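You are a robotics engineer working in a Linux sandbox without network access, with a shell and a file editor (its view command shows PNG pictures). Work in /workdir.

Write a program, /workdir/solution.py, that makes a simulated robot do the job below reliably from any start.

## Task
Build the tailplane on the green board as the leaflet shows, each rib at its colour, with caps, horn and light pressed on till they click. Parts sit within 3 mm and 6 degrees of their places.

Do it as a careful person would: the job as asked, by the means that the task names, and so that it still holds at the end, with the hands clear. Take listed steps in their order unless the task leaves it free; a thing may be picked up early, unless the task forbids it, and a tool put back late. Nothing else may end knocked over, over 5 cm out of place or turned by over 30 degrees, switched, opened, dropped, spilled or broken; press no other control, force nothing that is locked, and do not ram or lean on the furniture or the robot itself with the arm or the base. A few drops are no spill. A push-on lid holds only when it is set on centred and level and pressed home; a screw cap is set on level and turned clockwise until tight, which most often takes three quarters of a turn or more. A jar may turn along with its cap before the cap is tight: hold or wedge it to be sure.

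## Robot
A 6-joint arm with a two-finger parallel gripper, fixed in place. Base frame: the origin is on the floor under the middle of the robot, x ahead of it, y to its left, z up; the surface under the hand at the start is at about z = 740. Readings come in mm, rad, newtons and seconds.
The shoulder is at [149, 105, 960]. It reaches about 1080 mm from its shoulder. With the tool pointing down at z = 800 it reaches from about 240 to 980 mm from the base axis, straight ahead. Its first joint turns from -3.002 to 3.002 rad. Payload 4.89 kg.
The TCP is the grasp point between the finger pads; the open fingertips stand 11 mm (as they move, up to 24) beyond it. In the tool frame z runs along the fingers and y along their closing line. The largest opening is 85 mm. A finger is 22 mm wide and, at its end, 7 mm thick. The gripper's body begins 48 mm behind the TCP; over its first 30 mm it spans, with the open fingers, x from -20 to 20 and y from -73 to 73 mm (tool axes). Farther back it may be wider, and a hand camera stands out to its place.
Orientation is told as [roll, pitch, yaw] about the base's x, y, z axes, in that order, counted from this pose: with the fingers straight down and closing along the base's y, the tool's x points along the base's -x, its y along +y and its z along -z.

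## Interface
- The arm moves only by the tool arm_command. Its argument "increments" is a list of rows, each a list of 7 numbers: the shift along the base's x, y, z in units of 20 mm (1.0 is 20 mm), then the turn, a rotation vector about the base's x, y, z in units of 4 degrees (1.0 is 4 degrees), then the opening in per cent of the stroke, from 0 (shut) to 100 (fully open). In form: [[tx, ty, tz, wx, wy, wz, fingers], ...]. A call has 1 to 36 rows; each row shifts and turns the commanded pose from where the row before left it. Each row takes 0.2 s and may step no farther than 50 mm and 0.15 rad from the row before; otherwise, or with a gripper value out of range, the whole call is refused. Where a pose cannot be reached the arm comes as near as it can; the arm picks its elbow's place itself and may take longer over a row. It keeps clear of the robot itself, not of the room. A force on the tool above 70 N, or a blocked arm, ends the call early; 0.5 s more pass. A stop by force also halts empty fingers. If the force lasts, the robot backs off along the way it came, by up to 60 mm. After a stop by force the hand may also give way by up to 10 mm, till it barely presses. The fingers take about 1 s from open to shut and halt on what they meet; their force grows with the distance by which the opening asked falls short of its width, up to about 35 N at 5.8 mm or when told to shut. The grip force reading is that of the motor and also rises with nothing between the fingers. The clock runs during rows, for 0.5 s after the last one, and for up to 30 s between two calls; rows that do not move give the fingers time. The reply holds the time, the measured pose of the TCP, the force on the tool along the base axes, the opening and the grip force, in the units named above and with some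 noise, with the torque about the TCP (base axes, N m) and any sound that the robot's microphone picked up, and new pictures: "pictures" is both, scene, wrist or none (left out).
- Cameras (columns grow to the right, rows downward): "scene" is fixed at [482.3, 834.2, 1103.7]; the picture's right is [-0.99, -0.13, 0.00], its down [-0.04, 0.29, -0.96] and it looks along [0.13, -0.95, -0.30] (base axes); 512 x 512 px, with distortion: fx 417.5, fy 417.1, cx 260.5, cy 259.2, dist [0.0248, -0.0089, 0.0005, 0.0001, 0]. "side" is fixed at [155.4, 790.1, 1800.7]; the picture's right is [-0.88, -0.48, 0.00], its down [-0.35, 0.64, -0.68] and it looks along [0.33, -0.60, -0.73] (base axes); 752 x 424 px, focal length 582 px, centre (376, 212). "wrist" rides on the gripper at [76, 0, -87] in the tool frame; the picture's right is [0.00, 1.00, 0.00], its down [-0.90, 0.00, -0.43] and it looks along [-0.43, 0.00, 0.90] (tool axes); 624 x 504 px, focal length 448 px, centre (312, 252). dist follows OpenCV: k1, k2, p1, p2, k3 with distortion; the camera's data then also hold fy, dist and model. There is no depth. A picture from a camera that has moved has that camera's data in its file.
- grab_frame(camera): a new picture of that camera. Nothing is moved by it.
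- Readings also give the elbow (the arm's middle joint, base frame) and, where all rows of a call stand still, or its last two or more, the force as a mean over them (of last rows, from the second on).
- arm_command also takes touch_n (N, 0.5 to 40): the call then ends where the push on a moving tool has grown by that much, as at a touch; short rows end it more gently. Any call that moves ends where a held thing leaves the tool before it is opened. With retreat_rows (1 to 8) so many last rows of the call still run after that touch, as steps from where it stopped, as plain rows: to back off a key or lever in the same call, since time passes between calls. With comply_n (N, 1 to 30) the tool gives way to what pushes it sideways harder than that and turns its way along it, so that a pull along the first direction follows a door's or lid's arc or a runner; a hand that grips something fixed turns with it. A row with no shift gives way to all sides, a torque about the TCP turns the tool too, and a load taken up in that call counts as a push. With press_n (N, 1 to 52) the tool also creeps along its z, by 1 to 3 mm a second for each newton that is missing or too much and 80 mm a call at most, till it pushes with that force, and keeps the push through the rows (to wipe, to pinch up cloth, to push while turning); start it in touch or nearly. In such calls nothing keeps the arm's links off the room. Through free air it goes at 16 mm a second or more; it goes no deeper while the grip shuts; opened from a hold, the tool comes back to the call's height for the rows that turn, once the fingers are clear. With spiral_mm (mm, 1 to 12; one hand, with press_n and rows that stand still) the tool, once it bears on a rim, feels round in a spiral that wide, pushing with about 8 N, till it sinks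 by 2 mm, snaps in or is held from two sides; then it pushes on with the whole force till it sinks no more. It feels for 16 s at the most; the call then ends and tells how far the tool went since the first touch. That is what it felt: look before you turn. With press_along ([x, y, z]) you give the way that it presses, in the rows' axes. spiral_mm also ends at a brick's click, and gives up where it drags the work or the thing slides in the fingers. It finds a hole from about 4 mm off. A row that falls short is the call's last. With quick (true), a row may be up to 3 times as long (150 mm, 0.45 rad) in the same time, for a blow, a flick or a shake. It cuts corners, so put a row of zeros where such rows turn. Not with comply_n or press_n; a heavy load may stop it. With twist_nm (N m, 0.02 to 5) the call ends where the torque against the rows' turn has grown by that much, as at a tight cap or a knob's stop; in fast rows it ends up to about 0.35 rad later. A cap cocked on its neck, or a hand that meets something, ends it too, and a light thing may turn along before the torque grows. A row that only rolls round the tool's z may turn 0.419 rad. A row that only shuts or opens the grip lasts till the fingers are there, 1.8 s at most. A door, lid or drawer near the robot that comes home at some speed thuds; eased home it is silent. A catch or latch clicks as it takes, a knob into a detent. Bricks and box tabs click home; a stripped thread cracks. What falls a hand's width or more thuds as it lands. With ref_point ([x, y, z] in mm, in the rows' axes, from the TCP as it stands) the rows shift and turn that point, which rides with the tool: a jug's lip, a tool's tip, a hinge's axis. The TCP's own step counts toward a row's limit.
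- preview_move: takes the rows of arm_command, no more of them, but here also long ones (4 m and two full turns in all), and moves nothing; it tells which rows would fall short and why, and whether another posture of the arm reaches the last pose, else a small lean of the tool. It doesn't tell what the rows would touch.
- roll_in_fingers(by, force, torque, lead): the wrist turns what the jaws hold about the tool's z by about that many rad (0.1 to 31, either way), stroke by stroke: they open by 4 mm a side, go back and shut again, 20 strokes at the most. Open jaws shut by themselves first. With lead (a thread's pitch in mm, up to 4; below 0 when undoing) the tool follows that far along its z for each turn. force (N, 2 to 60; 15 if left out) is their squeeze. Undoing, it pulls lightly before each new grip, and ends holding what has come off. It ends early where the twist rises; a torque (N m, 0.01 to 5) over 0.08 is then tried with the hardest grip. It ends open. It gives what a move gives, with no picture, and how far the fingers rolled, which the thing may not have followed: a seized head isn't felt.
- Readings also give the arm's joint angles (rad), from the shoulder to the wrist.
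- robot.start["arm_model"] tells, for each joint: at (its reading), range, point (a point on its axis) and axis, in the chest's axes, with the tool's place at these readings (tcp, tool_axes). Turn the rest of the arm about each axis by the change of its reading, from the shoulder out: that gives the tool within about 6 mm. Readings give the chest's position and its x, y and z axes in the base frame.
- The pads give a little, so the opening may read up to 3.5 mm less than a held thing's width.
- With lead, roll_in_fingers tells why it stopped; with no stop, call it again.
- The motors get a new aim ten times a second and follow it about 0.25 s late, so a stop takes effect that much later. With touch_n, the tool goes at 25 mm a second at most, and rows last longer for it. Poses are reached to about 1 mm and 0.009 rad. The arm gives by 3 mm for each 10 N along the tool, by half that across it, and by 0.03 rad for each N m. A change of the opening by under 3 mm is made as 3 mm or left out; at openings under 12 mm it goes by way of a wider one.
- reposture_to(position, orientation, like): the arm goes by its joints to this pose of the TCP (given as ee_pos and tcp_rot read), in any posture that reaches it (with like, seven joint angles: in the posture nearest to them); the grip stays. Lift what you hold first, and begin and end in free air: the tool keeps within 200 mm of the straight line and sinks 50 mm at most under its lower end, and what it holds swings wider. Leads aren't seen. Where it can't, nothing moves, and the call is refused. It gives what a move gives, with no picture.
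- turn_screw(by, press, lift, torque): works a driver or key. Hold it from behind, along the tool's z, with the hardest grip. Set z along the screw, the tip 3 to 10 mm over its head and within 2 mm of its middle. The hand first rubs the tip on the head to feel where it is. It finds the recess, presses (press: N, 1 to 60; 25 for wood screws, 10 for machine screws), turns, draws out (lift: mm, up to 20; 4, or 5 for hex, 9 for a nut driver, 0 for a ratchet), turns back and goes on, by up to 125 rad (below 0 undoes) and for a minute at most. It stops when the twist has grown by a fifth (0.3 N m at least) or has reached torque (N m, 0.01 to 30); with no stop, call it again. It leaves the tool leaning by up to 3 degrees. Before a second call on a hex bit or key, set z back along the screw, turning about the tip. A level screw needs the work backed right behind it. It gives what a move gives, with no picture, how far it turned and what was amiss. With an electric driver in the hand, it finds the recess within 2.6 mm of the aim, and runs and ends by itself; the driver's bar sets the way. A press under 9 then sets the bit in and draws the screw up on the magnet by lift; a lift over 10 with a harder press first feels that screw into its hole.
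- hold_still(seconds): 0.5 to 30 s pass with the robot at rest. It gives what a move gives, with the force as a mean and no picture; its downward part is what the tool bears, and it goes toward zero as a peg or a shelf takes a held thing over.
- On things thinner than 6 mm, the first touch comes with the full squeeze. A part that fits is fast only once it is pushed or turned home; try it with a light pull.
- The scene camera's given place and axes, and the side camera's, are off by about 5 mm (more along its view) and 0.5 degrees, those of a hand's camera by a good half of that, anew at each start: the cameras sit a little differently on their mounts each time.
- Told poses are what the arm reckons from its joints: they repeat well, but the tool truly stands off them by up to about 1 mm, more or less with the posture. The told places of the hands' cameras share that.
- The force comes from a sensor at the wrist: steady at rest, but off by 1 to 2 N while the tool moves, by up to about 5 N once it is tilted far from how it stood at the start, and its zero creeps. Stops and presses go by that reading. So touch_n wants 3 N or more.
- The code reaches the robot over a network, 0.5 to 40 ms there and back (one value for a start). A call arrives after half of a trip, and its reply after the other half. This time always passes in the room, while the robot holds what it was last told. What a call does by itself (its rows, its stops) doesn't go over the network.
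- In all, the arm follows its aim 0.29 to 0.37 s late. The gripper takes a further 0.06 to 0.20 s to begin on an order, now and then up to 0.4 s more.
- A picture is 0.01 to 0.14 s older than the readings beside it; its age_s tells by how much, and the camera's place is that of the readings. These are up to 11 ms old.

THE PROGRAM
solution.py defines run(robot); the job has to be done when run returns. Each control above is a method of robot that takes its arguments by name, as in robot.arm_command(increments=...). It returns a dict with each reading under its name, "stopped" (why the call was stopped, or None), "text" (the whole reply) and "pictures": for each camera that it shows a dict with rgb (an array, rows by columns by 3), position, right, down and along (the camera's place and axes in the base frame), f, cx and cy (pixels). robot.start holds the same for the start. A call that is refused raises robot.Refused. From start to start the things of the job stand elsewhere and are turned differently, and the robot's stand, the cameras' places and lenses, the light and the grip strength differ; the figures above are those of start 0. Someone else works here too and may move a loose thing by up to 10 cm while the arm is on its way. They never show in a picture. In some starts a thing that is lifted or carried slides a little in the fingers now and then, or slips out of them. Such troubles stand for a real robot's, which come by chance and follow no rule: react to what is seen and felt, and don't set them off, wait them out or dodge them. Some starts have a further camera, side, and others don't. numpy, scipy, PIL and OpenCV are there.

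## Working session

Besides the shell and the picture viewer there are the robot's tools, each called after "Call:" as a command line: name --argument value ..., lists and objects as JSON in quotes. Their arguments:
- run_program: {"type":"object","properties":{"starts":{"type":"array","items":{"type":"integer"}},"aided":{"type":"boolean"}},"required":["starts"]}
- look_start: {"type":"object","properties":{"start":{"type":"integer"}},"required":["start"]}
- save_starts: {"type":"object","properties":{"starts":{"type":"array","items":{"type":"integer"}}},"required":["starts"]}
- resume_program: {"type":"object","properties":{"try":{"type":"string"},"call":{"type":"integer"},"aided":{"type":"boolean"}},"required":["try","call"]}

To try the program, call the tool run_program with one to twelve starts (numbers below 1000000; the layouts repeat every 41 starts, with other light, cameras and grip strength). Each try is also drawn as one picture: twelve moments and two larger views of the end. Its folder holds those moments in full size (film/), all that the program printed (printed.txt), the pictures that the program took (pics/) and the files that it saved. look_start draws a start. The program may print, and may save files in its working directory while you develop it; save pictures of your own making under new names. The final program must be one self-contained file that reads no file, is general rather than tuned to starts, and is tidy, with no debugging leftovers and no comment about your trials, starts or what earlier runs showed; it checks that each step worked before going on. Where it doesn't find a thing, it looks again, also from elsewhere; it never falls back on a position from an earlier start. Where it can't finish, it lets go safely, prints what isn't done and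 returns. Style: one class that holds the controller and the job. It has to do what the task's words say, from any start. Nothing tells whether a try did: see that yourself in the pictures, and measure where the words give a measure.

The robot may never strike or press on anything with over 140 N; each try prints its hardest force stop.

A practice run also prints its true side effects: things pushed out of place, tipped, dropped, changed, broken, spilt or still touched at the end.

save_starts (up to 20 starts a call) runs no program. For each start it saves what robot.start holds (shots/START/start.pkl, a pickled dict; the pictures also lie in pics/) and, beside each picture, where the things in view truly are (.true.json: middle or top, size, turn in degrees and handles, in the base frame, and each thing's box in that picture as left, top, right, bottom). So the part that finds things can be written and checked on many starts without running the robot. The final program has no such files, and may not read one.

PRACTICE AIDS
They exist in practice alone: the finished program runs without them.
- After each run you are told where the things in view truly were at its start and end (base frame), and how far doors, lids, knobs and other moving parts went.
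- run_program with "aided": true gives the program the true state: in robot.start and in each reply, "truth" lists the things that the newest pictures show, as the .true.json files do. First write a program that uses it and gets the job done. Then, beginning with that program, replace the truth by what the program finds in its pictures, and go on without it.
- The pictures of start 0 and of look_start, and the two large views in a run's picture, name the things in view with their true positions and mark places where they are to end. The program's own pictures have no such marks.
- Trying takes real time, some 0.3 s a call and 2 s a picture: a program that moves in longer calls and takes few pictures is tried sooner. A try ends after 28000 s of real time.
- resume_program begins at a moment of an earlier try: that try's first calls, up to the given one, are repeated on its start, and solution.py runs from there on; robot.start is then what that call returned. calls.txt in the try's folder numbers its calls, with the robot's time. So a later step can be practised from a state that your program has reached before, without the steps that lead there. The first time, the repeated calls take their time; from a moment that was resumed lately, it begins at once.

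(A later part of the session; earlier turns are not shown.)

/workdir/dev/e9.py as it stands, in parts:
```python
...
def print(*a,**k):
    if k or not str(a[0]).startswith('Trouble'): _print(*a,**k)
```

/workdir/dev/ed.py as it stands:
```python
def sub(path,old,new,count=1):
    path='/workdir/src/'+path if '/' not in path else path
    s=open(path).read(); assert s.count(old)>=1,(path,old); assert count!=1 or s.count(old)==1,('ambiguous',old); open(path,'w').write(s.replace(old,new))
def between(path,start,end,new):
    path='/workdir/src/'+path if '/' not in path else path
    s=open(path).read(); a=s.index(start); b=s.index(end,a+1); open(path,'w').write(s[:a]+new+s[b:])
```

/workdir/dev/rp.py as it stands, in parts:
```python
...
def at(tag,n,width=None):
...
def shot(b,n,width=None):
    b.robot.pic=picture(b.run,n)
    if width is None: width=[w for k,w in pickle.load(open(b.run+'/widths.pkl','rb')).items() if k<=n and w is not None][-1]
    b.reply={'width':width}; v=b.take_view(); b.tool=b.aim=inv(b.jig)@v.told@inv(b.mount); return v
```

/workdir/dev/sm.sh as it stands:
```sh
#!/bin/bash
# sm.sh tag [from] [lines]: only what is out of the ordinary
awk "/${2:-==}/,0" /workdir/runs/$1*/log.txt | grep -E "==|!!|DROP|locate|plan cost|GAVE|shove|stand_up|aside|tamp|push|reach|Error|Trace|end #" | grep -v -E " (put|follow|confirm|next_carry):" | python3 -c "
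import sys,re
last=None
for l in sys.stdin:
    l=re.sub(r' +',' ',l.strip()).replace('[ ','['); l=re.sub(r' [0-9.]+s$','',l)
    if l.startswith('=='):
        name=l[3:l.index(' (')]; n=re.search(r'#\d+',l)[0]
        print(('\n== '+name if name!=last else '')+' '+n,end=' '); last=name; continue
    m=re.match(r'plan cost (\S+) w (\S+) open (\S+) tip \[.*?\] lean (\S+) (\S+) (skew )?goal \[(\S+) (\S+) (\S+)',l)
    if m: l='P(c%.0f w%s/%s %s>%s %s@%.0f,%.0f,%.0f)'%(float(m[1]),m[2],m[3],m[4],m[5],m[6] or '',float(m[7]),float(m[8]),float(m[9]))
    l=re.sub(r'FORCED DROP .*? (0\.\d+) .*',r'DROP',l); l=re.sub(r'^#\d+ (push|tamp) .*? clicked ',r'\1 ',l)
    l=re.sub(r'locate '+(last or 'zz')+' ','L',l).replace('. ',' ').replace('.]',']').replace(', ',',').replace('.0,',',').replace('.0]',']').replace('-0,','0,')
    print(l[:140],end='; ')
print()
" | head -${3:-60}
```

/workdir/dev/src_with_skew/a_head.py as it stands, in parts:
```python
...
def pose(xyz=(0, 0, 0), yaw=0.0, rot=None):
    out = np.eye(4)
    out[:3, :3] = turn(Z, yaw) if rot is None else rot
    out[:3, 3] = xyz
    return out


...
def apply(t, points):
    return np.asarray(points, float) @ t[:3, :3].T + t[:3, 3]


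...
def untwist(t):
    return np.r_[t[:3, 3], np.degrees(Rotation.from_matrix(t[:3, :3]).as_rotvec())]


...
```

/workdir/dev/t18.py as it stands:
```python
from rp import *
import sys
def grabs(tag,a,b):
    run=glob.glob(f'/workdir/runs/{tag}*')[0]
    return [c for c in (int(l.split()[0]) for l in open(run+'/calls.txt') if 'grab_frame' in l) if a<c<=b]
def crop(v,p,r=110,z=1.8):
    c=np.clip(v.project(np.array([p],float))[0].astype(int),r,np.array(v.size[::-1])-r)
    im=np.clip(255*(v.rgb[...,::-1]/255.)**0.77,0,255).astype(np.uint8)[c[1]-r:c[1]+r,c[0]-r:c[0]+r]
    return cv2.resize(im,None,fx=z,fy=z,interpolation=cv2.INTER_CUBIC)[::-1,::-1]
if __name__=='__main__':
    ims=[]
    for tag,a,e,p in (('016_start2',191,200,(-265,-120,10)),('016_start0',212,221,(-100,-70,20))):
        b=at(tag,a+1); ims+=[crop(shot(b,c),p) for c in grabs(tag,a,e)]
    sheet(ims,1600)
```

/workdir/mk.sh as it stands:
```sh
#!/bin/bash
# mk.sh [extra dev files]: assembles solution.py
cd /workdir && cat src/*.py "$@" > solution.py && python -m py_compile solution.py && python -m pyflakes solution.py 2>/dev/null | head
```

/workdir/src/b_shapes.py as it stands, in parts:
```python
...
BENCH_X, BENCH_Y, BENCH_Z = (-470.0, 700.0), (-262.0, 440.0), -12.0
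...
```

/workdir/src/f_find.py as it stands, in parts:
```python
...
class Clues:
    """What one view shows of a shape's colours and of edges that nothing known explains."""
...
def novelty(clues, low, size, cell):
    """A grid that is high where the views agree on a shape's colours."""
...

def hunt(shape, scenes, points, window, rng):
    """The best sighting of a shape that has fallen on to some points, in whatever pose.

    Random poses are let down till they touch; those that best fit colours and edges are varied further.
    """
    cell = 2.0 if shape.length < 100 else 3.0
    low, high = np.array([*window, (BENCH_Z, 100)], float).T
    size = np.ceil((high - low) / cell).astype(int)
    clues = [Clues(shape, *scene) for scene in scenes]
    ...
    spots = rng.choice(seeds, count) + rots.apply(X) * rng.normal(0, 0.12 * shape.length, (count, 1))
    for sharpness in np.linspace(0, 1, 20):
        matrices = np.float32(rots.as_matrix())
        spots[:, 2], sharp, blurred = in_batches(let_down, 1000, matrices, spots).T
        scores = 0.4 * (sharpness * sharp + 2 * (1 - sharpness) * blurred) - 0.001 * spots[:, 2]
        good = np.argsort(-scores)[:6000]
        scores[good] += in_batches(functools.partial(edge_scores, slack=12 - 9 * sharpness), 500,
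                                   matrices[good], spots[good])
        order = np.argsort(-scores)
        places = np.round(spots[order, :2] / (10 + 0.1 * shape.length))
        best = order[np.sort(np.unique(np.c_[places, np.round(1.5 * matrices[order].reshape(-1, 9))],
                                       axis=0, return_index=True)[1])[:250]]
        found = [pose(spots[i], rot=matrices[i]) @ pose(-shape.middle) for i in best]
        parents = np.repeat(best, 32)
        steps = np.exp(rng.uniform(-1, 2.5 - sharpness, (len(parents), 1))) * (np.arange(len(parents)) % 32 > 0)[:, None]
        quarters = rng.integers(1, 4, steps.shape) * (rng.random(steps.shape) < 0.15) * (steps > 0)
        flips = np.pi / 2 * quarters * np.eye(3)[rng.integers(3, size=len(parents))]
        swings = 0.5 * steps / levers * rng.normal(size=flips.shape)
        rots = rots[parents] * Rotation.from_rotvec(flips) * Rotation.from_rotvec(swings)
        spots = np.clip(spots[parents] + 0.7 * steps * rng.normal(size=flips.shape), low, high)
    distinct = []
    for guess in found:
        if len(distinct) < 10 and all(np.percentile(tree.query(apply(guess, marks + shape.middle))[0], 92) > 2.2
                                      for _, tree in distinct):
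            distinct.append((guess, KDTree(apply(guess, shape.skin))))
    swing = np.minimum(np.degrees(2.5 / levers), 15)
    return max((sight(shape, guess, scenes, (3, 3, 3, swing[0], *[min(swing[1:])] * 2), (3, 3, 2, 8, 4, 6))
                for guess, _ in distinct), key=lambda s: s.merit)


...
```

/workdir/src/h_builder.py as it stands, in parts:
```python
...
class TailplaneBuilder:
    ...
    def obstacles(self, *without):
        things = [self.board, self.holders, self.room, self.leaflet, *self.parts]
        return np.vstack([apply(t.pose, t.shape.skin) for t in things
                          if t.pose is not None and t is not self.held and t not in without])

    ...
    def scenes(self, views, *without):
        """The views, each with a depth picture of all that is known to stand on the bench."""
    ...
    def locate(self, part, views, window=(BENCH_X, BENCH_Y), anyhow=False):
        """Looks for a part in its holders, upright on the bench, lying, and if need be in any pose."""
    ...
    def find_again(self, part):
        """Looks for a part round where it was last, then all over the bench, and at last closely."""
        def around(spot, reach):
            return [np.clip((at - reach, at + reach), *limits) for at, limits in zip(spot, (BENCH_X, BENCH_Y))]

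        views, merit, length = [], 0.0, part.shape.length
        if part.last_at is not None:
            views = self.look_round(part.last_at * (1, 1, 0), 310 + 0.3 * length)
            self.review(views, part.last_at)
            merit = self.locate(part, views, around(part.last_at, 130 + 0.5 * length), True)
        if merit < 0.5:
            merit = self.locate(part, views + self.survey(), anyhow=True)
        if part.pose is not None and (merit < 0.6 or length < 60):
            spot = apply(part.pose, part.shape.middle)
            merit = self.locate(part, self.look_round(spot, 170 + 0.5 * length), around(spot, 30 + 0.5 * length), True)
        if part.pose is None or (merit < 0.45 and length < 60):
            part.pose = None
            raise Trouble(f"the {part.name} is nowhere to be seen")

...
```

View /tmp/m.png

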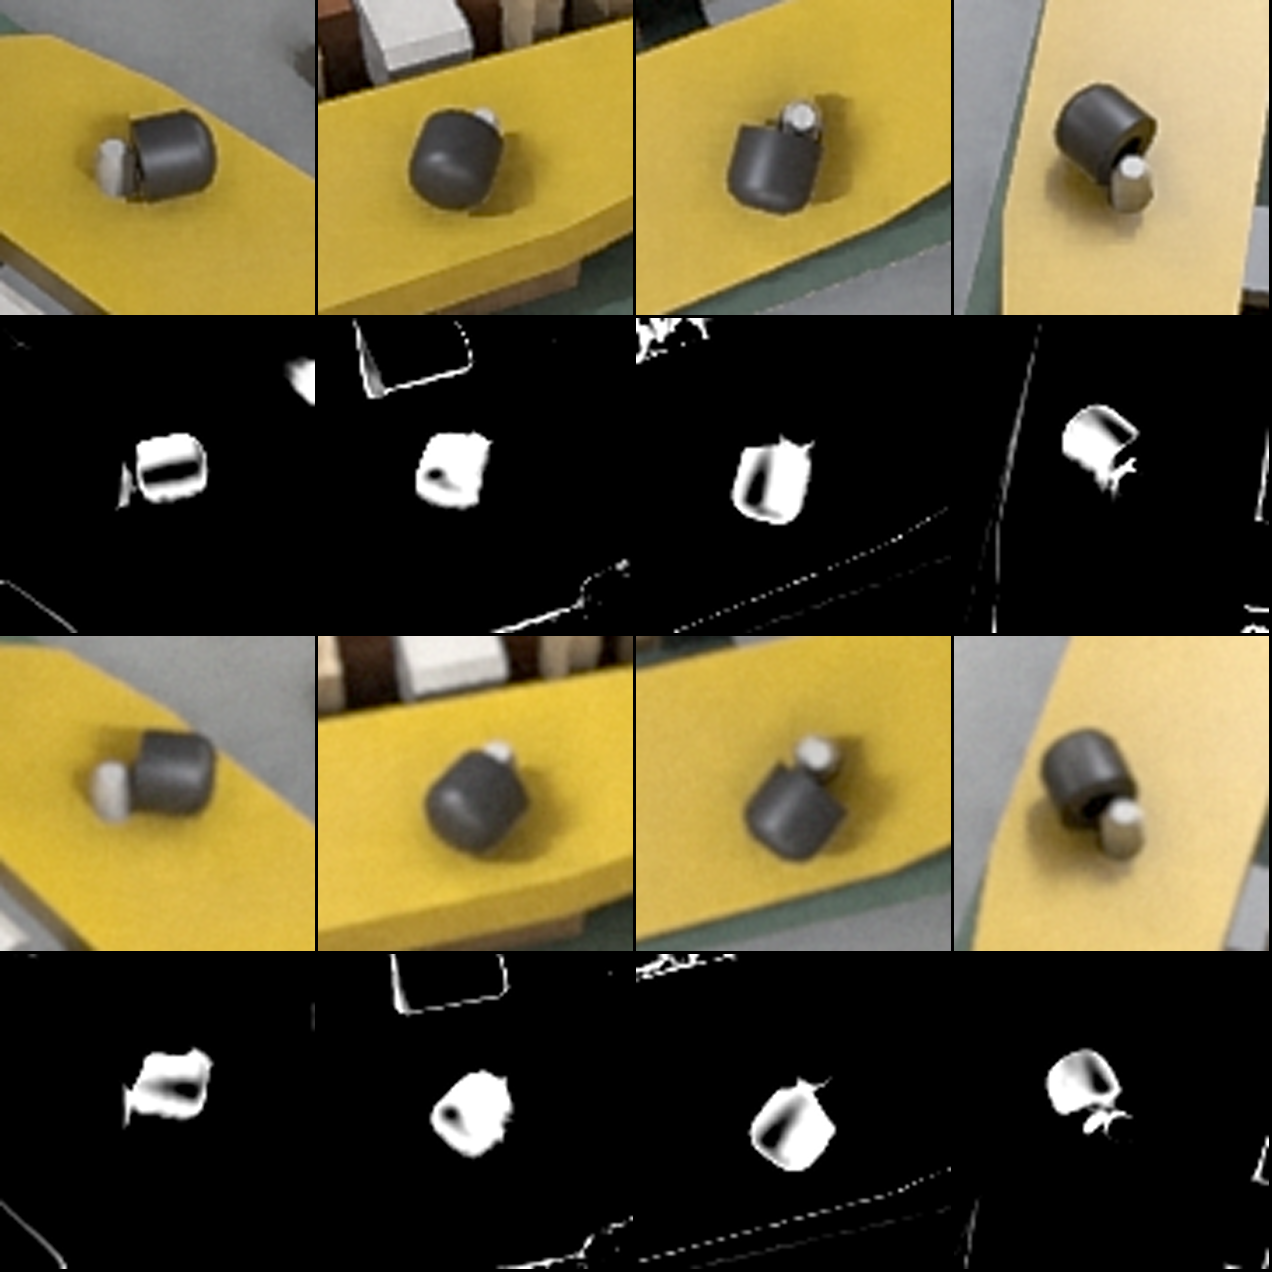

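```bash
cd /workdir/dev; cat > /tmp/a.py <<'EOF'
from t18 import *
for tag,a,e,name in (('026_start16',339,349,'tip cap'),('026_start27',435,444,'tip cap')):
    b=at(tag,a); p=b.P[name]; p.pose=None; G=grabs(tag,a,e); views=[shot(b,c,85) for c in G]; t=time.time(); sc=b.scenes(views,p)
    print('elev',untwist(b.P['elevator'].pose))
    for R in (30,60,140):
        s=hunt(p.shape,sc,b.obstacles(p),[(102-R,102+R),(-85-R,-85+R)],b.rng); print(tag,R,'%.2f %.2f'%(s.support,s.colour),apply(s.pose,p.shape.middle),s.pose[2,:3],'%.0fs'%(time.time()-t))
    low=np.array([102-140,-85-140,BENCH_Z]); size=np.array([140,140,56]); clues=[Clues(p.shape,*s) for s in sc]; fine=novelty(clues,low,size,2.0)
    coarse=gaussian_filter(np.maximum(fine,0),0.1*p.shape.length/2); ok=(coarse>0.25*coarse.max())&(fine>0.15); seeds=low+2*np.argwhere(ok)
    near=np.linalg.norm(seeds-(100,-95,36),axis=1)<14; print(len(seeds),near.sum(),coarse.max(),coarse[ok][near].max(),fine[ok][near].max(),np.histogram(seeds[:,2],np.arange(-12,101,10))[0])
EOF
PYTHONPATH=.:$PYTHONPATH python /tmp/a.py
```

```text
elev [  0.87 -84.92  18.14   1.13  -0.08   0.13]
026_start16 30 0.48 0.80 [ 94.96 -91.    38.  ] [-0.31 -0.95  0.01] 4s
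026_start16 60 0.62 0.91 [ 95.03 -91.33  36.58] [ 0.46  0.89 -0.05] 7s
026_start16 140 0.30 0.70 [ -8.4  -15.63   8.53] [ 0.08  0.64 -0.77] 12s
27730 368 0.7424696 0.6840737 0.8 [5173 8051 5920 2817 1403 1252  849  697  546  480  542]
elev [  0. -85.  16.   0.   0.   0.]
026_start27 30 0.46 0.89 [ 98.32 -93.58  35.61] [-0.12 -0.03  0.99] 4s
026_start27 60 0.52 0.91 [ 98.61 -94.52  36.84] [0.92 0.38 0.01] 8s
026_start27 140 0.38 0.65 [ -8.85 -21.03   8.81] [-0.96 -0.   -0.29] 13s
21298 428 0.7211196 0.7024539 0.8 [3866 6640 4099 1872  991 1058  666  559  442  467  638]
```

```bash
cd /workdir/dev; cat > /tmp/e.py <<'EOF'
from ed import *
between('f_find.py','''        order = np.argsort(-scores)
        places''','''        found = [pose(spots[i]''','''        order = np.argsort(-scores)
        places = np.round(spots[:, :2] / (10 + 0.1 * shape.length))
        order = order[firsts(np.c_[places, np.round(1.5 * matrices.reshape(-1, 9))][order], 1)]
        best = order[firsts(places[order], 0.6 * shape.length)][:250]
''')
sub('f_find.py','''def hunt(shape''','''def firsts(rows, most):
    """Marks the first few occurrences of each different row."""
    kinds = np.unique(rows, axis=0, return_inverse=True)[1].ravel()
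    order = np.argsort(kinds, kind="stable")
    ranks = np.arange(len(kinds)) - np.searchsorted(kinds[order], kinds[order])
    return ranks[np.argsort(order)] < most


def hunt(shape''')
sub('f_find.py','''        found = [pose(spots[i], rot=matrices[i]) @ pose(-shape.middle) for i in best]
''','''        found = [pose(spots[i], rot=matrices[i]) @ pose(-shape.middle)
                 for i in best[firsts(places[best], 0.07 * shape.length ** 1.5 / 8)]]
''')
EOF
PYTHONPATH=.:$PYTHONPATH python /tmp/e.py; sed -i 's#0.07 \* shape.length \*\* 1.5 / 8#1 + (shape.length / 25) ** 3 // 2#' ../src/f_find.py
cat > /tmp/a.py <<'EOF'
from t18 import *
_s=sight
def sight(shape,g,*a,**k):
    r=_s(shape,g,*a,**k); L.append('%s %.2f'%(apply(r.pose,shape.middle).round().astype(int),r.merit)); return r
hunt.__globals__['sight']=sight
for tag,a,e,name in (('026_start16',339,349,'tip cap'),('026_start27',435,444,'tip cap')):
    b=at(tag,a); p=b.P[name]; p.pose=None; G=grabs(tag,a,e); views=[shot(b,c,85) for c in G]; t=time.time(); sc=b.scenes(views,p)
    for R in (140,140):
        L=[]; s=hunt(p.shape,sc,b.obstacles(p),[(102-R,102+R),(-85-R,-85+R)],b.rng); print(tag,R,'%.2f %.2f'%(s.support,s.colour),apply(s.pose,p.shape.middle),s.pose[2,:3],'%.0fs'%(time.time()-t)); print(L)
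EOF
PYTHONPATH=.:$PYTHONPATH python /tmp/a.py; ls t2*.py; head -30 t2[0-4].py | cut -c1-200 | grep -n "hunt_\|==>"
```

```text
026_start16 140 0.27 0.72 [ 94.2  -13.97   9.04] [-0.83 -0.39 -0.4 ] 5s
['[-13 -17   8] 0.20', '[-14 -22   8] 0.13', '[ 94 -14   9] 0.23', '[216 -18  -4] 0.05', '[211  -6  -4] 0.13', '[ -7 -15   9] 0.22', '[213 -21  -4] 0.12', '[ -8 -24   8] 0.15', '[217 -34  -4] 0.09', '[214   7  -3] 0.15']
026_start16 140 0.30 0.73 [ -8.47 -20.54   8.27] [-0.21  0.93 -0.31] 10s
['[ -9 -15   9] 0.25', '[ 94 -14   8] 0.23', '[219 -25  -4] 0.19', '[214 -16  -4] 0.05', '[214  -6  -4] 0.10', '[218 -34  -3] 0.15', '[ -8 -21   8] 0.26', '[ -8 -21   8] 0.24', '[214   9  -4] 0.12', '[214 -46  -4] 0.18']
026_start27 140 0.50 0.94 [ 98.58 -93.73  35.71] [ 0.06 -1.    0.  ] 5s
['[ -8 -21   9] 0.29', '[ -8 -15   8] 0.20', '[96 -8  9] 0.22', '[ 94 -10   8] 0.17', '[96 -3  8] 0.14', '[96  0  8] 0.17', '[ 99 -94  36] 0.48', '[ -8 -47   7] 0.20', '[-9  3  8] 0.21', '[-8  4  7] 0.20']
026_start27 140 0.51 0.92 [ 98.55 -94.42  36.03] [ 0.35  0.94 -0.03] 10s
['[-10 -21   9] 0.25', '[ 99 -94  36] 0.49', '[97 -5  8] 0.19', '[95 -4  8] 0.22', '[93 -3  9] 0.21', '[97  8  9] 0.13', '[95  5  8] 0.16', '[-12 -49   8] 0.20', '[-10   9   8] 0.16', '[-9  4  7] 0.26']
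t2.py
t20.py
t21.py
t22.py
t23.py
t24.py
1:==> t20.py <==
24:==> t21.py <==
35:==> t22.py <==
55:==> t23.py <==
63:==> t24.py <==
```

```bash
cd /workdir/dev; cat > /tmp/e.py <<'EOF'
from ed import *
between('f_find.py','''        found = [pose(spots[i], rot=matrices[i])''','''        parents = np.repeat''','''        finalists = best[firsts(places[best], 2 if shape.length < 60 else len(best))]
        found = [pose(spots[i], rot=matrices[i]) @ pose(-shape.middle) for i in finalists]
''')
between('f_find.py','''        if len(distinct) < 10 and all(''','''            distinct.append(''','''        spots = apply(guess, shape.points[ids])
        if len(distinct) < max(10, 700 // shape.length) and all(
                np.percentile(tree.query(spots)[0], 92) > 2.2 for _, tree in distinct):
''')
sub('h_builder.py','''            merit = self.locate(part, views, around(part.last_at, 130 + 0.5 * length), True)
''','''            for reach in (40, 130) if length < 60 else (130,):
                if merit < 0.5:
                    merit = self.locate(part, views, around(part.last_at, reach + 0.5 * length), True)
''')
EOF
PYTHONPATH=.:$PYTHONPATH python /tmp/e.py;  PYTHONPATH=.:$PYTHONPATH python /tmp/a.py | grep ^026; cat t22.py t23.py | cut -c1-220 | head -40; grep -l hunt_ *.py
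```

```text
026_start16 140 0.31 0.69 [ 92.94 -13.55   8.57] [-0.61 -0.32 -0.72] 7s
026_start16 140 0.30 0.73 [ -8.47 -20.54   8.27] [-0.21  0.93 -0.31] 13s
026_start27 140 0.50 0.94 [ 98.58 -93.73  35.71] [ 0.06 -1.    0.  ] 6s
026_start27 140 0.51 0.92 [ 98.55 -94.42  36.03] [ 0.35  0.94 -0.03] 12s
from rp import *
import sys
for run in sorted(glob.glob('/workdir/runs/01[5-9]*')+glob.glob('/workdir/runs/02*')):
    tag=os.path.basename(run)
    try: b=at(tag,60)
    except Exception as e: print(tag,'skip'); continue
    for p in b.parts:
        if p.step<8: p.pose,p.placed=p.seat,True
    p=b.P['front stringer']; 
    if p.pose is None: continue
    b.reply={'width':10.8}
    out=[]
    for x,side,ln in ((100,1,0),(100,-1,0),(100,1,20),(50,1,0),(0,1,0),(100,1,-20)):
        hold=pose((x,0,2.5),rot=turn(Y,ln)@turn(Z,90-90*side)@DOWN)@pose(-Z*fingertip(10))
        b.held=p; b.in_hand=inv(hold)
        pl=tipping_places(p,b.in_hand,22,b.obstacles(),b.shoulder)
        out.append('%d%s'%(len(pl),'' if not pl else '@%.0f,%.0f'%tuple((pl[0]@hold)[:2,3])))
    print(tag,b.shoulder.round(),*out)
from fall import *
for k in (0,3,8,12,13,17,18,19):
    b,p=scene('017_start3',k); pl=b.next_carry(p); b.held,b.in_hand=p,inv(pl.hold); b.aim=b.tool=shifted(p.pose@pl.hold,14*Z); b.opening=0; b.reply={'width':pl.grip.width}
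    t0=time.time(); path=b.route(b.raised(pl.goal@pl.hold))
    print(p.name,'%.1fs'%(time.time()-t0),' '.join('%.0f'%apply(t@b.in_hand,p.shape.corners)[:,2].min() for t in path))
    print('    ',[p.falls_to(pose(rot=turn(X,a))) for a in range(0,360,20)])
t17.py
```

```bash
cd /workdir; ./mk.sh dev/dbg.py
```

```text
(no output)
```

Call:
run_program --starts '[8,17,27,23,24,25]'

```text
start 8: the program ran to its end; ended at 906 s after 444 calls; force stops 0; side effects: none; picture: runs/029_start8/film.png
truly, at the start (base frame, mm): main spar middle [645.0, -100.0, 758.0], turned -90.0 degrees; hinge spar middle [606.0, 117.0, 754.0], turned -91.0 degrees; red rib middle [726.0, 254.0, 761.0], turned -90.0 degrees; yellow rib middle [724.0, 143.0, 761.0], turned -90.0 degrees; green rib middle [721.0, 328.0, 761.0], turned -90.0 degrees; blue rib middle [719.0, 217.0, 761.0], turned -90.0 degrees; black rib middle [716.0, 291.0, 761.0], turned -90.0 degrees; white rib middle [714.0, 180.0, 761.0], turned -90.0 degrees; root block middle [1048.0, 246.0, 757.0], turned 28.0 degrees; tip block middle [886.0, 325.0, 760.0], turned 79.0 degrees; hinge bracket middle [915.0, 217.0, 754.0], turned 58.0 degrees; hinge bracket middle [868.0, 148.0, 754.0], turned -83.0 degrees; elevator middle [933.0, -553.0, 746.0], turned 174.0 degrees; stringer middle [847.0, -345.0, 745.0], turned 3.0 degrees; stringer middle [850.0, -395.0, 745.0], turned -2.0 degrees; leading edge rod middle [840.0, -431.0, 750.0], turned 0.0 degrees
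truly, at the end (base frame, mm): main spar middle [890.0, -100.0, 766.0], turned -90.0 degrees; hinge spar middle [820.0, -100.0, 766.0], turned -90.0 degrees; red rib middle [882.0, 28.0, 775.0], turned -90.0 degrees; yellow rib middle [879.0, -24.0, 775.0], turned -90.0 degrees; green rib middle [877.0, -74.0, 775.0], turned -90.0 degrees; blue rib middle [874.0, -125.0, 775.0], turned -90.0 degrees; black rib middle [872.0, -176.0, 775.0], turned -90.0 degrees; white rib middle [869.0, -228.0, 775.0], turned -90.0 degrees; root block middle [883.0, 51.0, 775.0], turned -90.0 degrees; tip block middle [867.0, -267.0, 778.0], turned -90.0 degrees; hinge bracket middle [793.0, -203.0, 776.0], turned -90.0 degrees; hinge bracket middle [794.0, 1.0, 776.0], turned -90.0 degrees; elevator middle [767.0, -100.0, 774.0], turned -90.0 degrees; stringer middle [890.0, -101.0, 787.0], turned -90.0 degrees; stringer middle [821.0, -101.0, 788.0], turned -90.0 degrees; leading edge rod middle [940.0, -102.0, 772.0], turned -96.0 degrees
The tailplane is built.

start 17: the program ran to its end; ended at 924 s after 443 calls; force stops 0; side effects: none; picture: runs/029_start17/film.png
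truly, at the start (base frame, mm): main spar middle [645.0, -150.0, 758.0], turned -90.0 degrees; hinge spar middle [689.0, -150.0, 758.0], turned -90.0 degrees; red rib middle [726.0, 204.0, 761.0], turned -90.0 degrees; yellow rib middle [724.0, 93.0, 761.0], turned -90.0 degrees; green rib middle [721.0, 278.0, 761.0], turned -90.0 degrees; blue rib middle [719.0, 167.0, 761.0], turned -90.0 degrees; black rib middle [716.0, 241.0, 761.0], turned -90.0 degrees; white rib middle [714.0, 130.0, 761.0], turned -90.0 degrees; root block middle [921.0, 187.0, 757.0], turned -96.0 degrees; tip block middle [1007.0, 256.0, 760.0], turned 82.0 degrees; hinge bracket middle [997.0, -101.0, 754.0], turned 8.0 degrees; hinge bracket middle [897.0, 83.0, 754.0], turned 63.0 degrees; elevator middle [828.0, -627.0, 746.0], turned 23.0 degrees; stringer middle [941.0, -407.0, 745.0], turned -2.0 degrees; stringer middle [888.0, -374.0, 745.0], turned 0.0 degrees; leading edge rod middle [815.0, -517.0, 746.0], turned -1.0 degrees
truly, at the end (base frame, mm): main spar middle [890.0, -150.0, 766.0], turned -90.0 degrees; hinge spar middle [820.0, -150.0, 766.0], turned -90.0 degrees; red rib middle [882.0, -23.0, 775.0], turned -90.0 degrees; yellow rib middle [879.0, -73.0, 775.0], turned -90.0 degrees; green rib middle [877.0, -125.0, 775.0], turned -90.0 degrees; blue rib middle [874.0, -175.0, 775.0], turned -90.0 degrees; black rib middle [871.0, -226.0, 775.0], turned -90.0 degrees; white rib middle [869.0, -278.0, 775.0], turned -90.0 degrees; root block middle [883.0, 1.0, 775.0], turned -90.0 degrees; tip block middle [868.0, -317.0, 778.0], turned -90.0 degrees; hinge bracket middle [793.0, -48.0, 776.0], turned -90.0 degrees; hinge bracket middle [793.0, -252.0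, 776.0], turned -90.0 degrees; elevator middle [766.0, -150.0, 774.0], turned -90.0 degrees; stringer middle [890.0, -150.0, 787.0], turned -90.0 degrees; stringer middle [820.0, -151.0, 788.0], turned 90.0 degrees; leading edge rod middle [940.0, -150.0, 772.0], turned -96.0 degrees
Trouble: the fingers missed the tip block.
The tailplane is built.

start 27: the program ran to its end; ended at 938 s after 461 calls; force stops 0; side effects: none; picture: runs/029_start27/film.png
truly, at the start (base frame, mm): main spar middle [595.0, -50.0, 758.0], turned -90.0 degrees; hinge spar middle [639.0, -50.0, 758.0], turned -90.0 degrees; red rib middle [676.0, 304.0, 761.0], turned -90.0 degrees; yellow rib middle [674.0, 193.0, 761.0], turned -90.0 degrees; green rib middle [671.0, 378.0, 761.0], turned -90.0 degrees; blue rib middle [669.0, 267.0, 761.0], turned -90.0 degrees; black rib middle [666.0, 341.0, 761.0], turned -90.0 degrees; white rib middle [664.0, 230.0, 761.0], turned -90.0 degrees; root block middle [943.0, 273.0, 757.0], turned -86.0 degrees; tip block middle [911.0, 364.0, 760.0], turned 74.0 degrees; hinge bracket middle [819.0, 186.0, 754.0], turned -127.0 degrees; hinge bracket middle [1040.0, 186.0, 754.0], turned 121.0 degrees; elevator middle [782.0, -475.0, 746.0], turned -2.0 degrees; stringer middle [828.0, -273.0, 745.0], turned -1.0 degrees; stringer middle [769.0, -331.0, 745.0], turned 1.0 degrees; leading edge rod middle [806.0, -382.0, 750.0], turned 0.0 degrees
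truly, at the end (base frame, mm): main spar middle [840.0, -50.0, 766.0], turned -90.0 degrees; hinge spar middle [770.0, -50.0, 766.0], turned -90.0 degrees; red rib middle [832.0, 78.0, 775.0], turned -90.0 degrees; yellow rib middle [829.0, 27.0, 775.0], turned -90.0 degrees; green rib middle [827.0, -25.0, 775.0], turned -90.0 degrees; blue rib middle [824.0, -75.0, 775.0], turned -90.0 degrees; black rib middle [822.0, -126.0, 775.0], turned -90.0 degrees; white rib middle [819.0, -177.0, 775.0], turned -90.0 degrees; root block middle [833.0, 101.0, 775.0], turned -90.0 degrees; tip block middle [818.0, -217.0, 778.0], turned -90.0 degrees; hinge bracket middle [743.0, 52.0, 776.0], turned -90.0 degrees; hinge bracket middle [743.0, -153.0, 776.0], turned -89.0 degrees; elevator middle [717.0, -51.0, 774.0], turned -90.0 degrees; stringer middle [841.0, -50.0, 787.0], turned 90.0 degrees; stringer middle [770.0, -50.0, 788.0], turned -90.0 degrees; leading edge rod middle [890.0, -50.0, 772.0], turned 84.0 degrees
The tailplane is built.

start 23: the program ran to its end; ended at 967 s after 469 calls; force stops 0; side effects: none; picture: runs/029_start23/film.png
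truly, at the start (base frame, mm): main spar middle [545.0, -150.0, 758.0], turned -90.0 degrees; hinge spar middle [589.0, -150.0, 758.0], turned -90.0 degrees; red rib middle [626.0, 204.0, 761.0], turned -90.0 degrees; yellow rib middle [624.0, 93.0, 761.0], turned -90.0 degrees; green rib middle [621.0, 278.0, 761.0], turned -90.0 degrees; blue rib middle [619.0, 167.0, 761.0], turned -90.0 degrees; black rib middle [616.0, 241.0, 761.0], turned -90.0 degrees; white rib middle [614.0, 130.0, 761.0], turned -90.0 degrees; root block middle [820.0, 175.0, 757.0], turned -96.0 degrees; tip block middle [931.0, 255.0, 760.0], turned -73.0 degrees; hinge bracket middle [837.0, 78.0, 754.0], turned -105.0 degrees; hinge bracket middle [927.0, 92.0, 754.0], turned -172.0 degrees; elevator middle [895.0, -562.0, 746.0], turned 169.0 degrees; stringer middle [764.0, -407.0, 745.0], turned 1.0 degrees; stringer middle [740.0, -437.0, 745.0], turned 0.0 degrees; leading edge rod middle [740.0, -481.0, 750.0], turned 0.0 degrees
truly, at the end (base frame, mm): main spar middle [790.0, -150.0, 766.0], turned -90.0 degrees; hinge spar middle [720.0, -150.0, 766.0], turned -90.0 degrees; red rib middle [781.0, -22.0, 775.0], turned -90.0 degrees; yellow rib middle [779.0, -74.0, 775.0], turned -90.0 degrees; green rib middle [776.0, -124.0, 775.0], turned -90.0 degrees; blue rib middle [774.0, -175.0, 775.0], turned -90.0 degrees; black rib middle [772.0, -226.0, 775.0], turned -90.0 degrees; white rib middle [769.0, -277.0, 775.0], turned -90.0 degrees; root block middle [782.0, 1.0, 775.0], turned -90.0 degrees; tip block middle [768.0, -317.0, 778.0], turned -90.0 degrees; hinge bracket middle [693.0, -252.0, 776.0], turned -89.0 degrees; hinge bracket middle [692.0, -48.0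, 776.0], turned -90.0 degrees; elevator middle [667.0, -151.0, 774.0], turned -90.0 degrees; stringer middle [790.0, -150.0, 787.0], turned 90.0 degrees; stringer middle [720.0, -150.0, 788.0], turned -90.0 degrees; leading edge rod middle [840.0, -152.0, 772.0], turned -96.0 degrees
Trouble: the fingers met something beside the root block.
The tailplane is built.

start 24: the program ran to its end; ended at 1076 s after 528 calls; force stops 0; side effects: none; picture: runs/029_start24/film.png
truly, at the start (base frame, mm): main spar middle [279.0, -421.0, 758.0], turned -135.0 degrees; hinge spar middle [310.0, -452.0, 758.0], turned -135.0 degrees; red rib middle [587.0, -228.0, 761.0], turned -135.0 degrees; yellow rib middle [507.0, -305.0, 761.0], turned -135.0 degrees; green rib middle [636.0, -172.0, 761.0], turned -135.0 degrees; blue rib middle [555.0, -249.0, 761.0], turned -135.0 degrees; black rib middle [606.0, -195.0, 761.0], turned -135.0 degrees; white rib middle [525.0, -272.0, 761.0], turned -135.0 degrees; root block middle [735.0, -521.0, 757.0], turned -123.0 degrees; tip block middle [758.0, -317.0, 760.0], turned 25.0 degrees; hinge bracket middle [656.0, -366.0, 754.0], turned -100.0 degrees; hinge bracket middle [593.0, -427.0, 754.0], turned -138.0 degrees; elevator middle [122.0, -892.0, 746.0], turned -43.0 degrees; stringer middle [223.0, -705.0, 745.0], turned -52.0 degrees; stringer middle [230.0, -778.0, 745.0], turned -44.0 degrees; leading edge rod middle [183.0, -793.0, 750.0], turned -45.0 degrees
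truly, at the end (base frame, mm): main spar middle [453.0, -594.0, 766.0], turned -135.0 degrees; hinge spar middle [403.0, -545.0, 766.0], turned -135.0 degrees; red rib middle [537.0, -498.0, 775.0], turned -135.0 degrees; yellow rib middle [499.0, -532.0, 775.0], turned -135.0 degrees; green rib middle [461.0, -567.0, 775.0], turned -135.0 degrees; blue rib middle [423.0, -601.0, 775.0], turned -135.0 degrees; black rib middle [385.0, -635.0, 775.0], turned -135.0 degrees; white rib middle [348.0, -669.0, 775.0], turned -135.0 degrees; root block middle [554.0, -482.0, 775.0], turned -135.0 degrees; tip block middle [319.0, -697.0, 778.0], turned -135.0 degrees; hinge bracket middle [455.0, -454.0, 776.0], turned -135.0 degrees; hinge bracket middle [311.0, -598.0, 776.0], turned -134.0 degrees; elevator middle [364.0, -507.0, 774.0], turned -135.0 degrees; stringer middle [453.0, -595.0, 787.0], turned -135.0 degrees; stringer middle [403.0, -545.0, 788.0], turned 45.0 degrees; leading edge rod middle [486.0, -631.0, 772.0], turned -141.0 degrees
Trouble: the horn is not where it was.
Trouble: the horn is not where it was.
The tailplane is built.

start 25: the program ran to its end; ended at 832 s after 396 calls; force stops 0; side effects: none; picture: runs/029_start25/film.png
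truly, at the start (base frame, mm): main spar middle [545.0, 50.0, 758.0], turned -90.0 degrees; hinge spar middle [589.0, 50.0, 758.0], turned -90.0 degrees; red rib middle [626.0, 404.0, 761.0], turned -90.0 degrees; yellow rib middle [624.0, 293.0, 761.0], turned -90.0 degrees; green rib middle [621.0, 478.0, 761.0], turned -90.0 degrees; blue rib middle [619.0, 367.0, 761.0], turned -90.0 degrees; black rib middle [616.0, 441.0, 761.0], turned -90.0 degrees; white rib middle [613.0, 330.0, 761.0], turned -90.0 degrees; root block middle [821.0, 386.0, 757.0], turned -94.0 degrees; tip block middle [806.0, 467.0, 760.0], turned -91.0 degrees; hinge bracket middle [738.0, 327.0, 754.0], turned -84.0 degrees; hinge bracket middle [921.0, 199.0, 754.0], turned 2.0 degrees; elevator middle [849.0, -395.0, 746.0], turned -167.0 degrees; stringer middle [782.0, -190.0, 745.0], turned 1.0 degrees; stringer middle [721.0, -242.0, 745.0], turned -3.0 degrees; leading edge rod middle [743.0, -282.0, 750.0], turned 0.0 degrees
truly, at the end (base frame, mm): main spar middle [790.0, 50.0, 766.0], turned -90.0 degrees; hinge spar middle [720.0, 50.0, 766.0], turned -90.0 degrees; red rib middle [782.0, 178.0, 775.0], turned -90.0 degrees; yellow rib middle [779.0, 126.0, 775.0], turned -90.0 degrees; green rib middle [777.0, 75.0, 775.0], turned -90.0 degrees; blue rib middle [774.0, 24.0, 775.0], turned -90.0 degrees; black rib middle [772.0, -26.0, 775.0], turned -90.0 degrees; white rib middle [769.0, -77.0, 775.0], turned -90.0 degrees; root block middle [783.0, 201.0, 775.0], turned -90.0 degrees; tip block middle [768.0, -117.0, 778.0], turned -90.0 degrees; hinge bracket middle [694.0, 151.0, 776.0], turned -89.0 degrees; hinge bracket middle [694.0, -52.0, 776.0], turned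 -90.0 degrees; elevator middle [667.0, 50.0, 774.0], turned -90.0 degrees; stringer middle [721.0, 50.0, 788.0], turned -90.0 degrees; stringer middle [791.0, 50.0, 787.0], turned -90.0 degrees; leading edge rod middle [840.0, 50.0, 772.0], turned -96.0 degrees
The tailplane is built.
```

```bash
cd /workdir; for s in 8 17 27 23 24 25; do echo "## $s"; grep -E "!!|shove|stand_up|aside|gauge sup 0.[0-3]|end #" runs/029_start$s/log.txt | grep -v -E " (put|follow|confirm|next_carry):" | cut -c1-150; done; dev/sm.sh 029_start24 '== horn' | cut -c1-900
```

```text
## 8
   !! #162 take: there is no way to grip the root block 
   #162 shove root block
   #265 misfit white rib        2.5 [-0.1  0.2  0.2 -0.   0.4  0.3] 3 !!
   #348 misfit white rib        2.6 [ 0.1  0.3  0.  -0.   0.2  0.3] 3 !!
   #368 misfit hinge spar       3.5 [ 0.1  0.2  0.2 -0.8 -0.   0. ] 3 !!
end #444 cpu 144
## 17
   !! #179 take: the fingers missed the tip block [0.0, 65.3, 65.3]
   !! #257 take: there is no way to grip the elevator 
   #257 shove elevator
end #443 cpu 132
## 27
   #38 gauge sup 0.38 col 1.00 [ 0.4 -0.1  0.1 -0.   0.  -0.1] +- [0.3 0.1 0.4 0.5 0.3 0.1] w 8.8 0.3s
   #158 misfit black rib        3.0 [-0.8  0.4  0.2  0.1  1.7  0.3] 3 !!
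   #166 misfit white rib        3.3 [-2.2  0.1  2.5  0.5  3.4 -0.2] 3 !!
   #265 misfit white rib        2.6 [-0.4  0.3  0.1  0.   0.1  0.4] 3 !!
   #285 misfit white rib        2.5 [-0.3  0.2  0.1 -0.  -0.2  0.5] 3 !!
   #388 misfit main spar        2.6 [-0.2 -0.2  0.  -0.2 -0.  -0.1] 3 !!
   #388 misfit root block       3.2 [-0.5 -0.1  0.1 -0.   1.   0.1] 3 !!
   #388 misfit elevator         2.7 [ 0.3 -0.9 -0.6 -2.9  0.1 -0.4] 3 !!
   #459 misfit tip bracket      3.7 [0.1 0.4 0.  0.  0.3 0.2] 3 !!
end #461 cpu 151
## 23
   !! #180 take: the fingers met something beside the root block 
   #262 misfit white rib        2.8 [-0.2  0.   0.2  0.   0.8  0.2] 3 !!
   #328 misfit white rib        2.7 [-0.4  0.   0.2  0.   0.8  0.2] 3 !!
   #328 misfit root bracket     2.7 [ 0.4 -0.  -0.   0.   0.2 -0.2] 3 !!
   #328 misfit tip bracket      2.6 [ 0.3 -0.2  0.1  0.  -0.  -0.2] 3 !!
   #364 misfit hinge spar       2.7 [-0.2  0.   0.2 -0.1 -0.1 -0. ] 3 !!
end #469 cpu 133
## 24
   #38 gauge sup 0.37 col 1.00 [-0.2  0.1 -0.4  0.2 -0.  -0.2] +- [0.2 0.1 0.3 0.4 0.2 0.1] w 8.8 0.3s
   #194 misfit white rib        3.0 [-1.   0.1  0.1 -0.   1.1  0.2] 3 !!
   #334 misfit hinge spar       3.4 [ 0.3  0.3  0.3 -0.6 -0.1 -0. ] 3 !!
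   #354 misfit hinge spar       3.5 [ 0.3  0.3  0.2 -0.5 -0.1  0.1] 3 !!
   !! #421 take: the horn is not where it was 
   !! #472 take: the horn is not where it was 
   #526 misfit hinge spar       4.9 [ 0.2  0.4  0.2 -0.7 -0.1  0. ] 3 !!
   #526 misfit white rib        3.3 [-0.2  0.5  0.1 -0.   0.3  0.5] 3 !!
end #528 cpu 146
## 25
end #396 cpu 112

== horn #374 P(c4 w24/38 2>2 @216,-214,-3);  #388 P(c21 w24/38 52>50 @226,-214,-3); #398 {} tcp [229.9 -222.6 48.4] F [-2 -0.1 -1.3] T [16 -11 -10] w 24.0 out of reach,approached as far as the arm can: row 15 (row 15: the ar; #400 {} tcp [229.9 -222.6 48.4] F [-1.5 0.2 -1.3] T [11 -5 -5] w 24.0 out of reach,approached as far as the arm can: row 1 (row 1: the arm w; #402 {} tcp [229.9 -222.6 48.4] F [-1.6 0 -1.3] T [13 -6 -8] w 24.0 out of reach,approached as far as the arm can: row 1 (row 1: the arm wou; #403 {} tcp [229.9 -222.6 48.4] F [-1.4 -0.3 -1.3] T [16 -5 -8] w 24.0 out of reach,approached as far as the arm can: row 1 (row 1: the arm ; #419 {} tcp [230.4 -223.3 47.3] F [-1.9 0.1 -1.6] T [16 -9 -10] w 32.8 out of reach,approached as far as the arm can: row 2 (row 2: the arm ;  #419 P(c0 w6/20 0>1 @-50,-87,29); #420 {} tcp [230.3 -209.7 47.3] F [-1.6 -0.3 -1.2] T [18 -4 -13] w 20.0
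```

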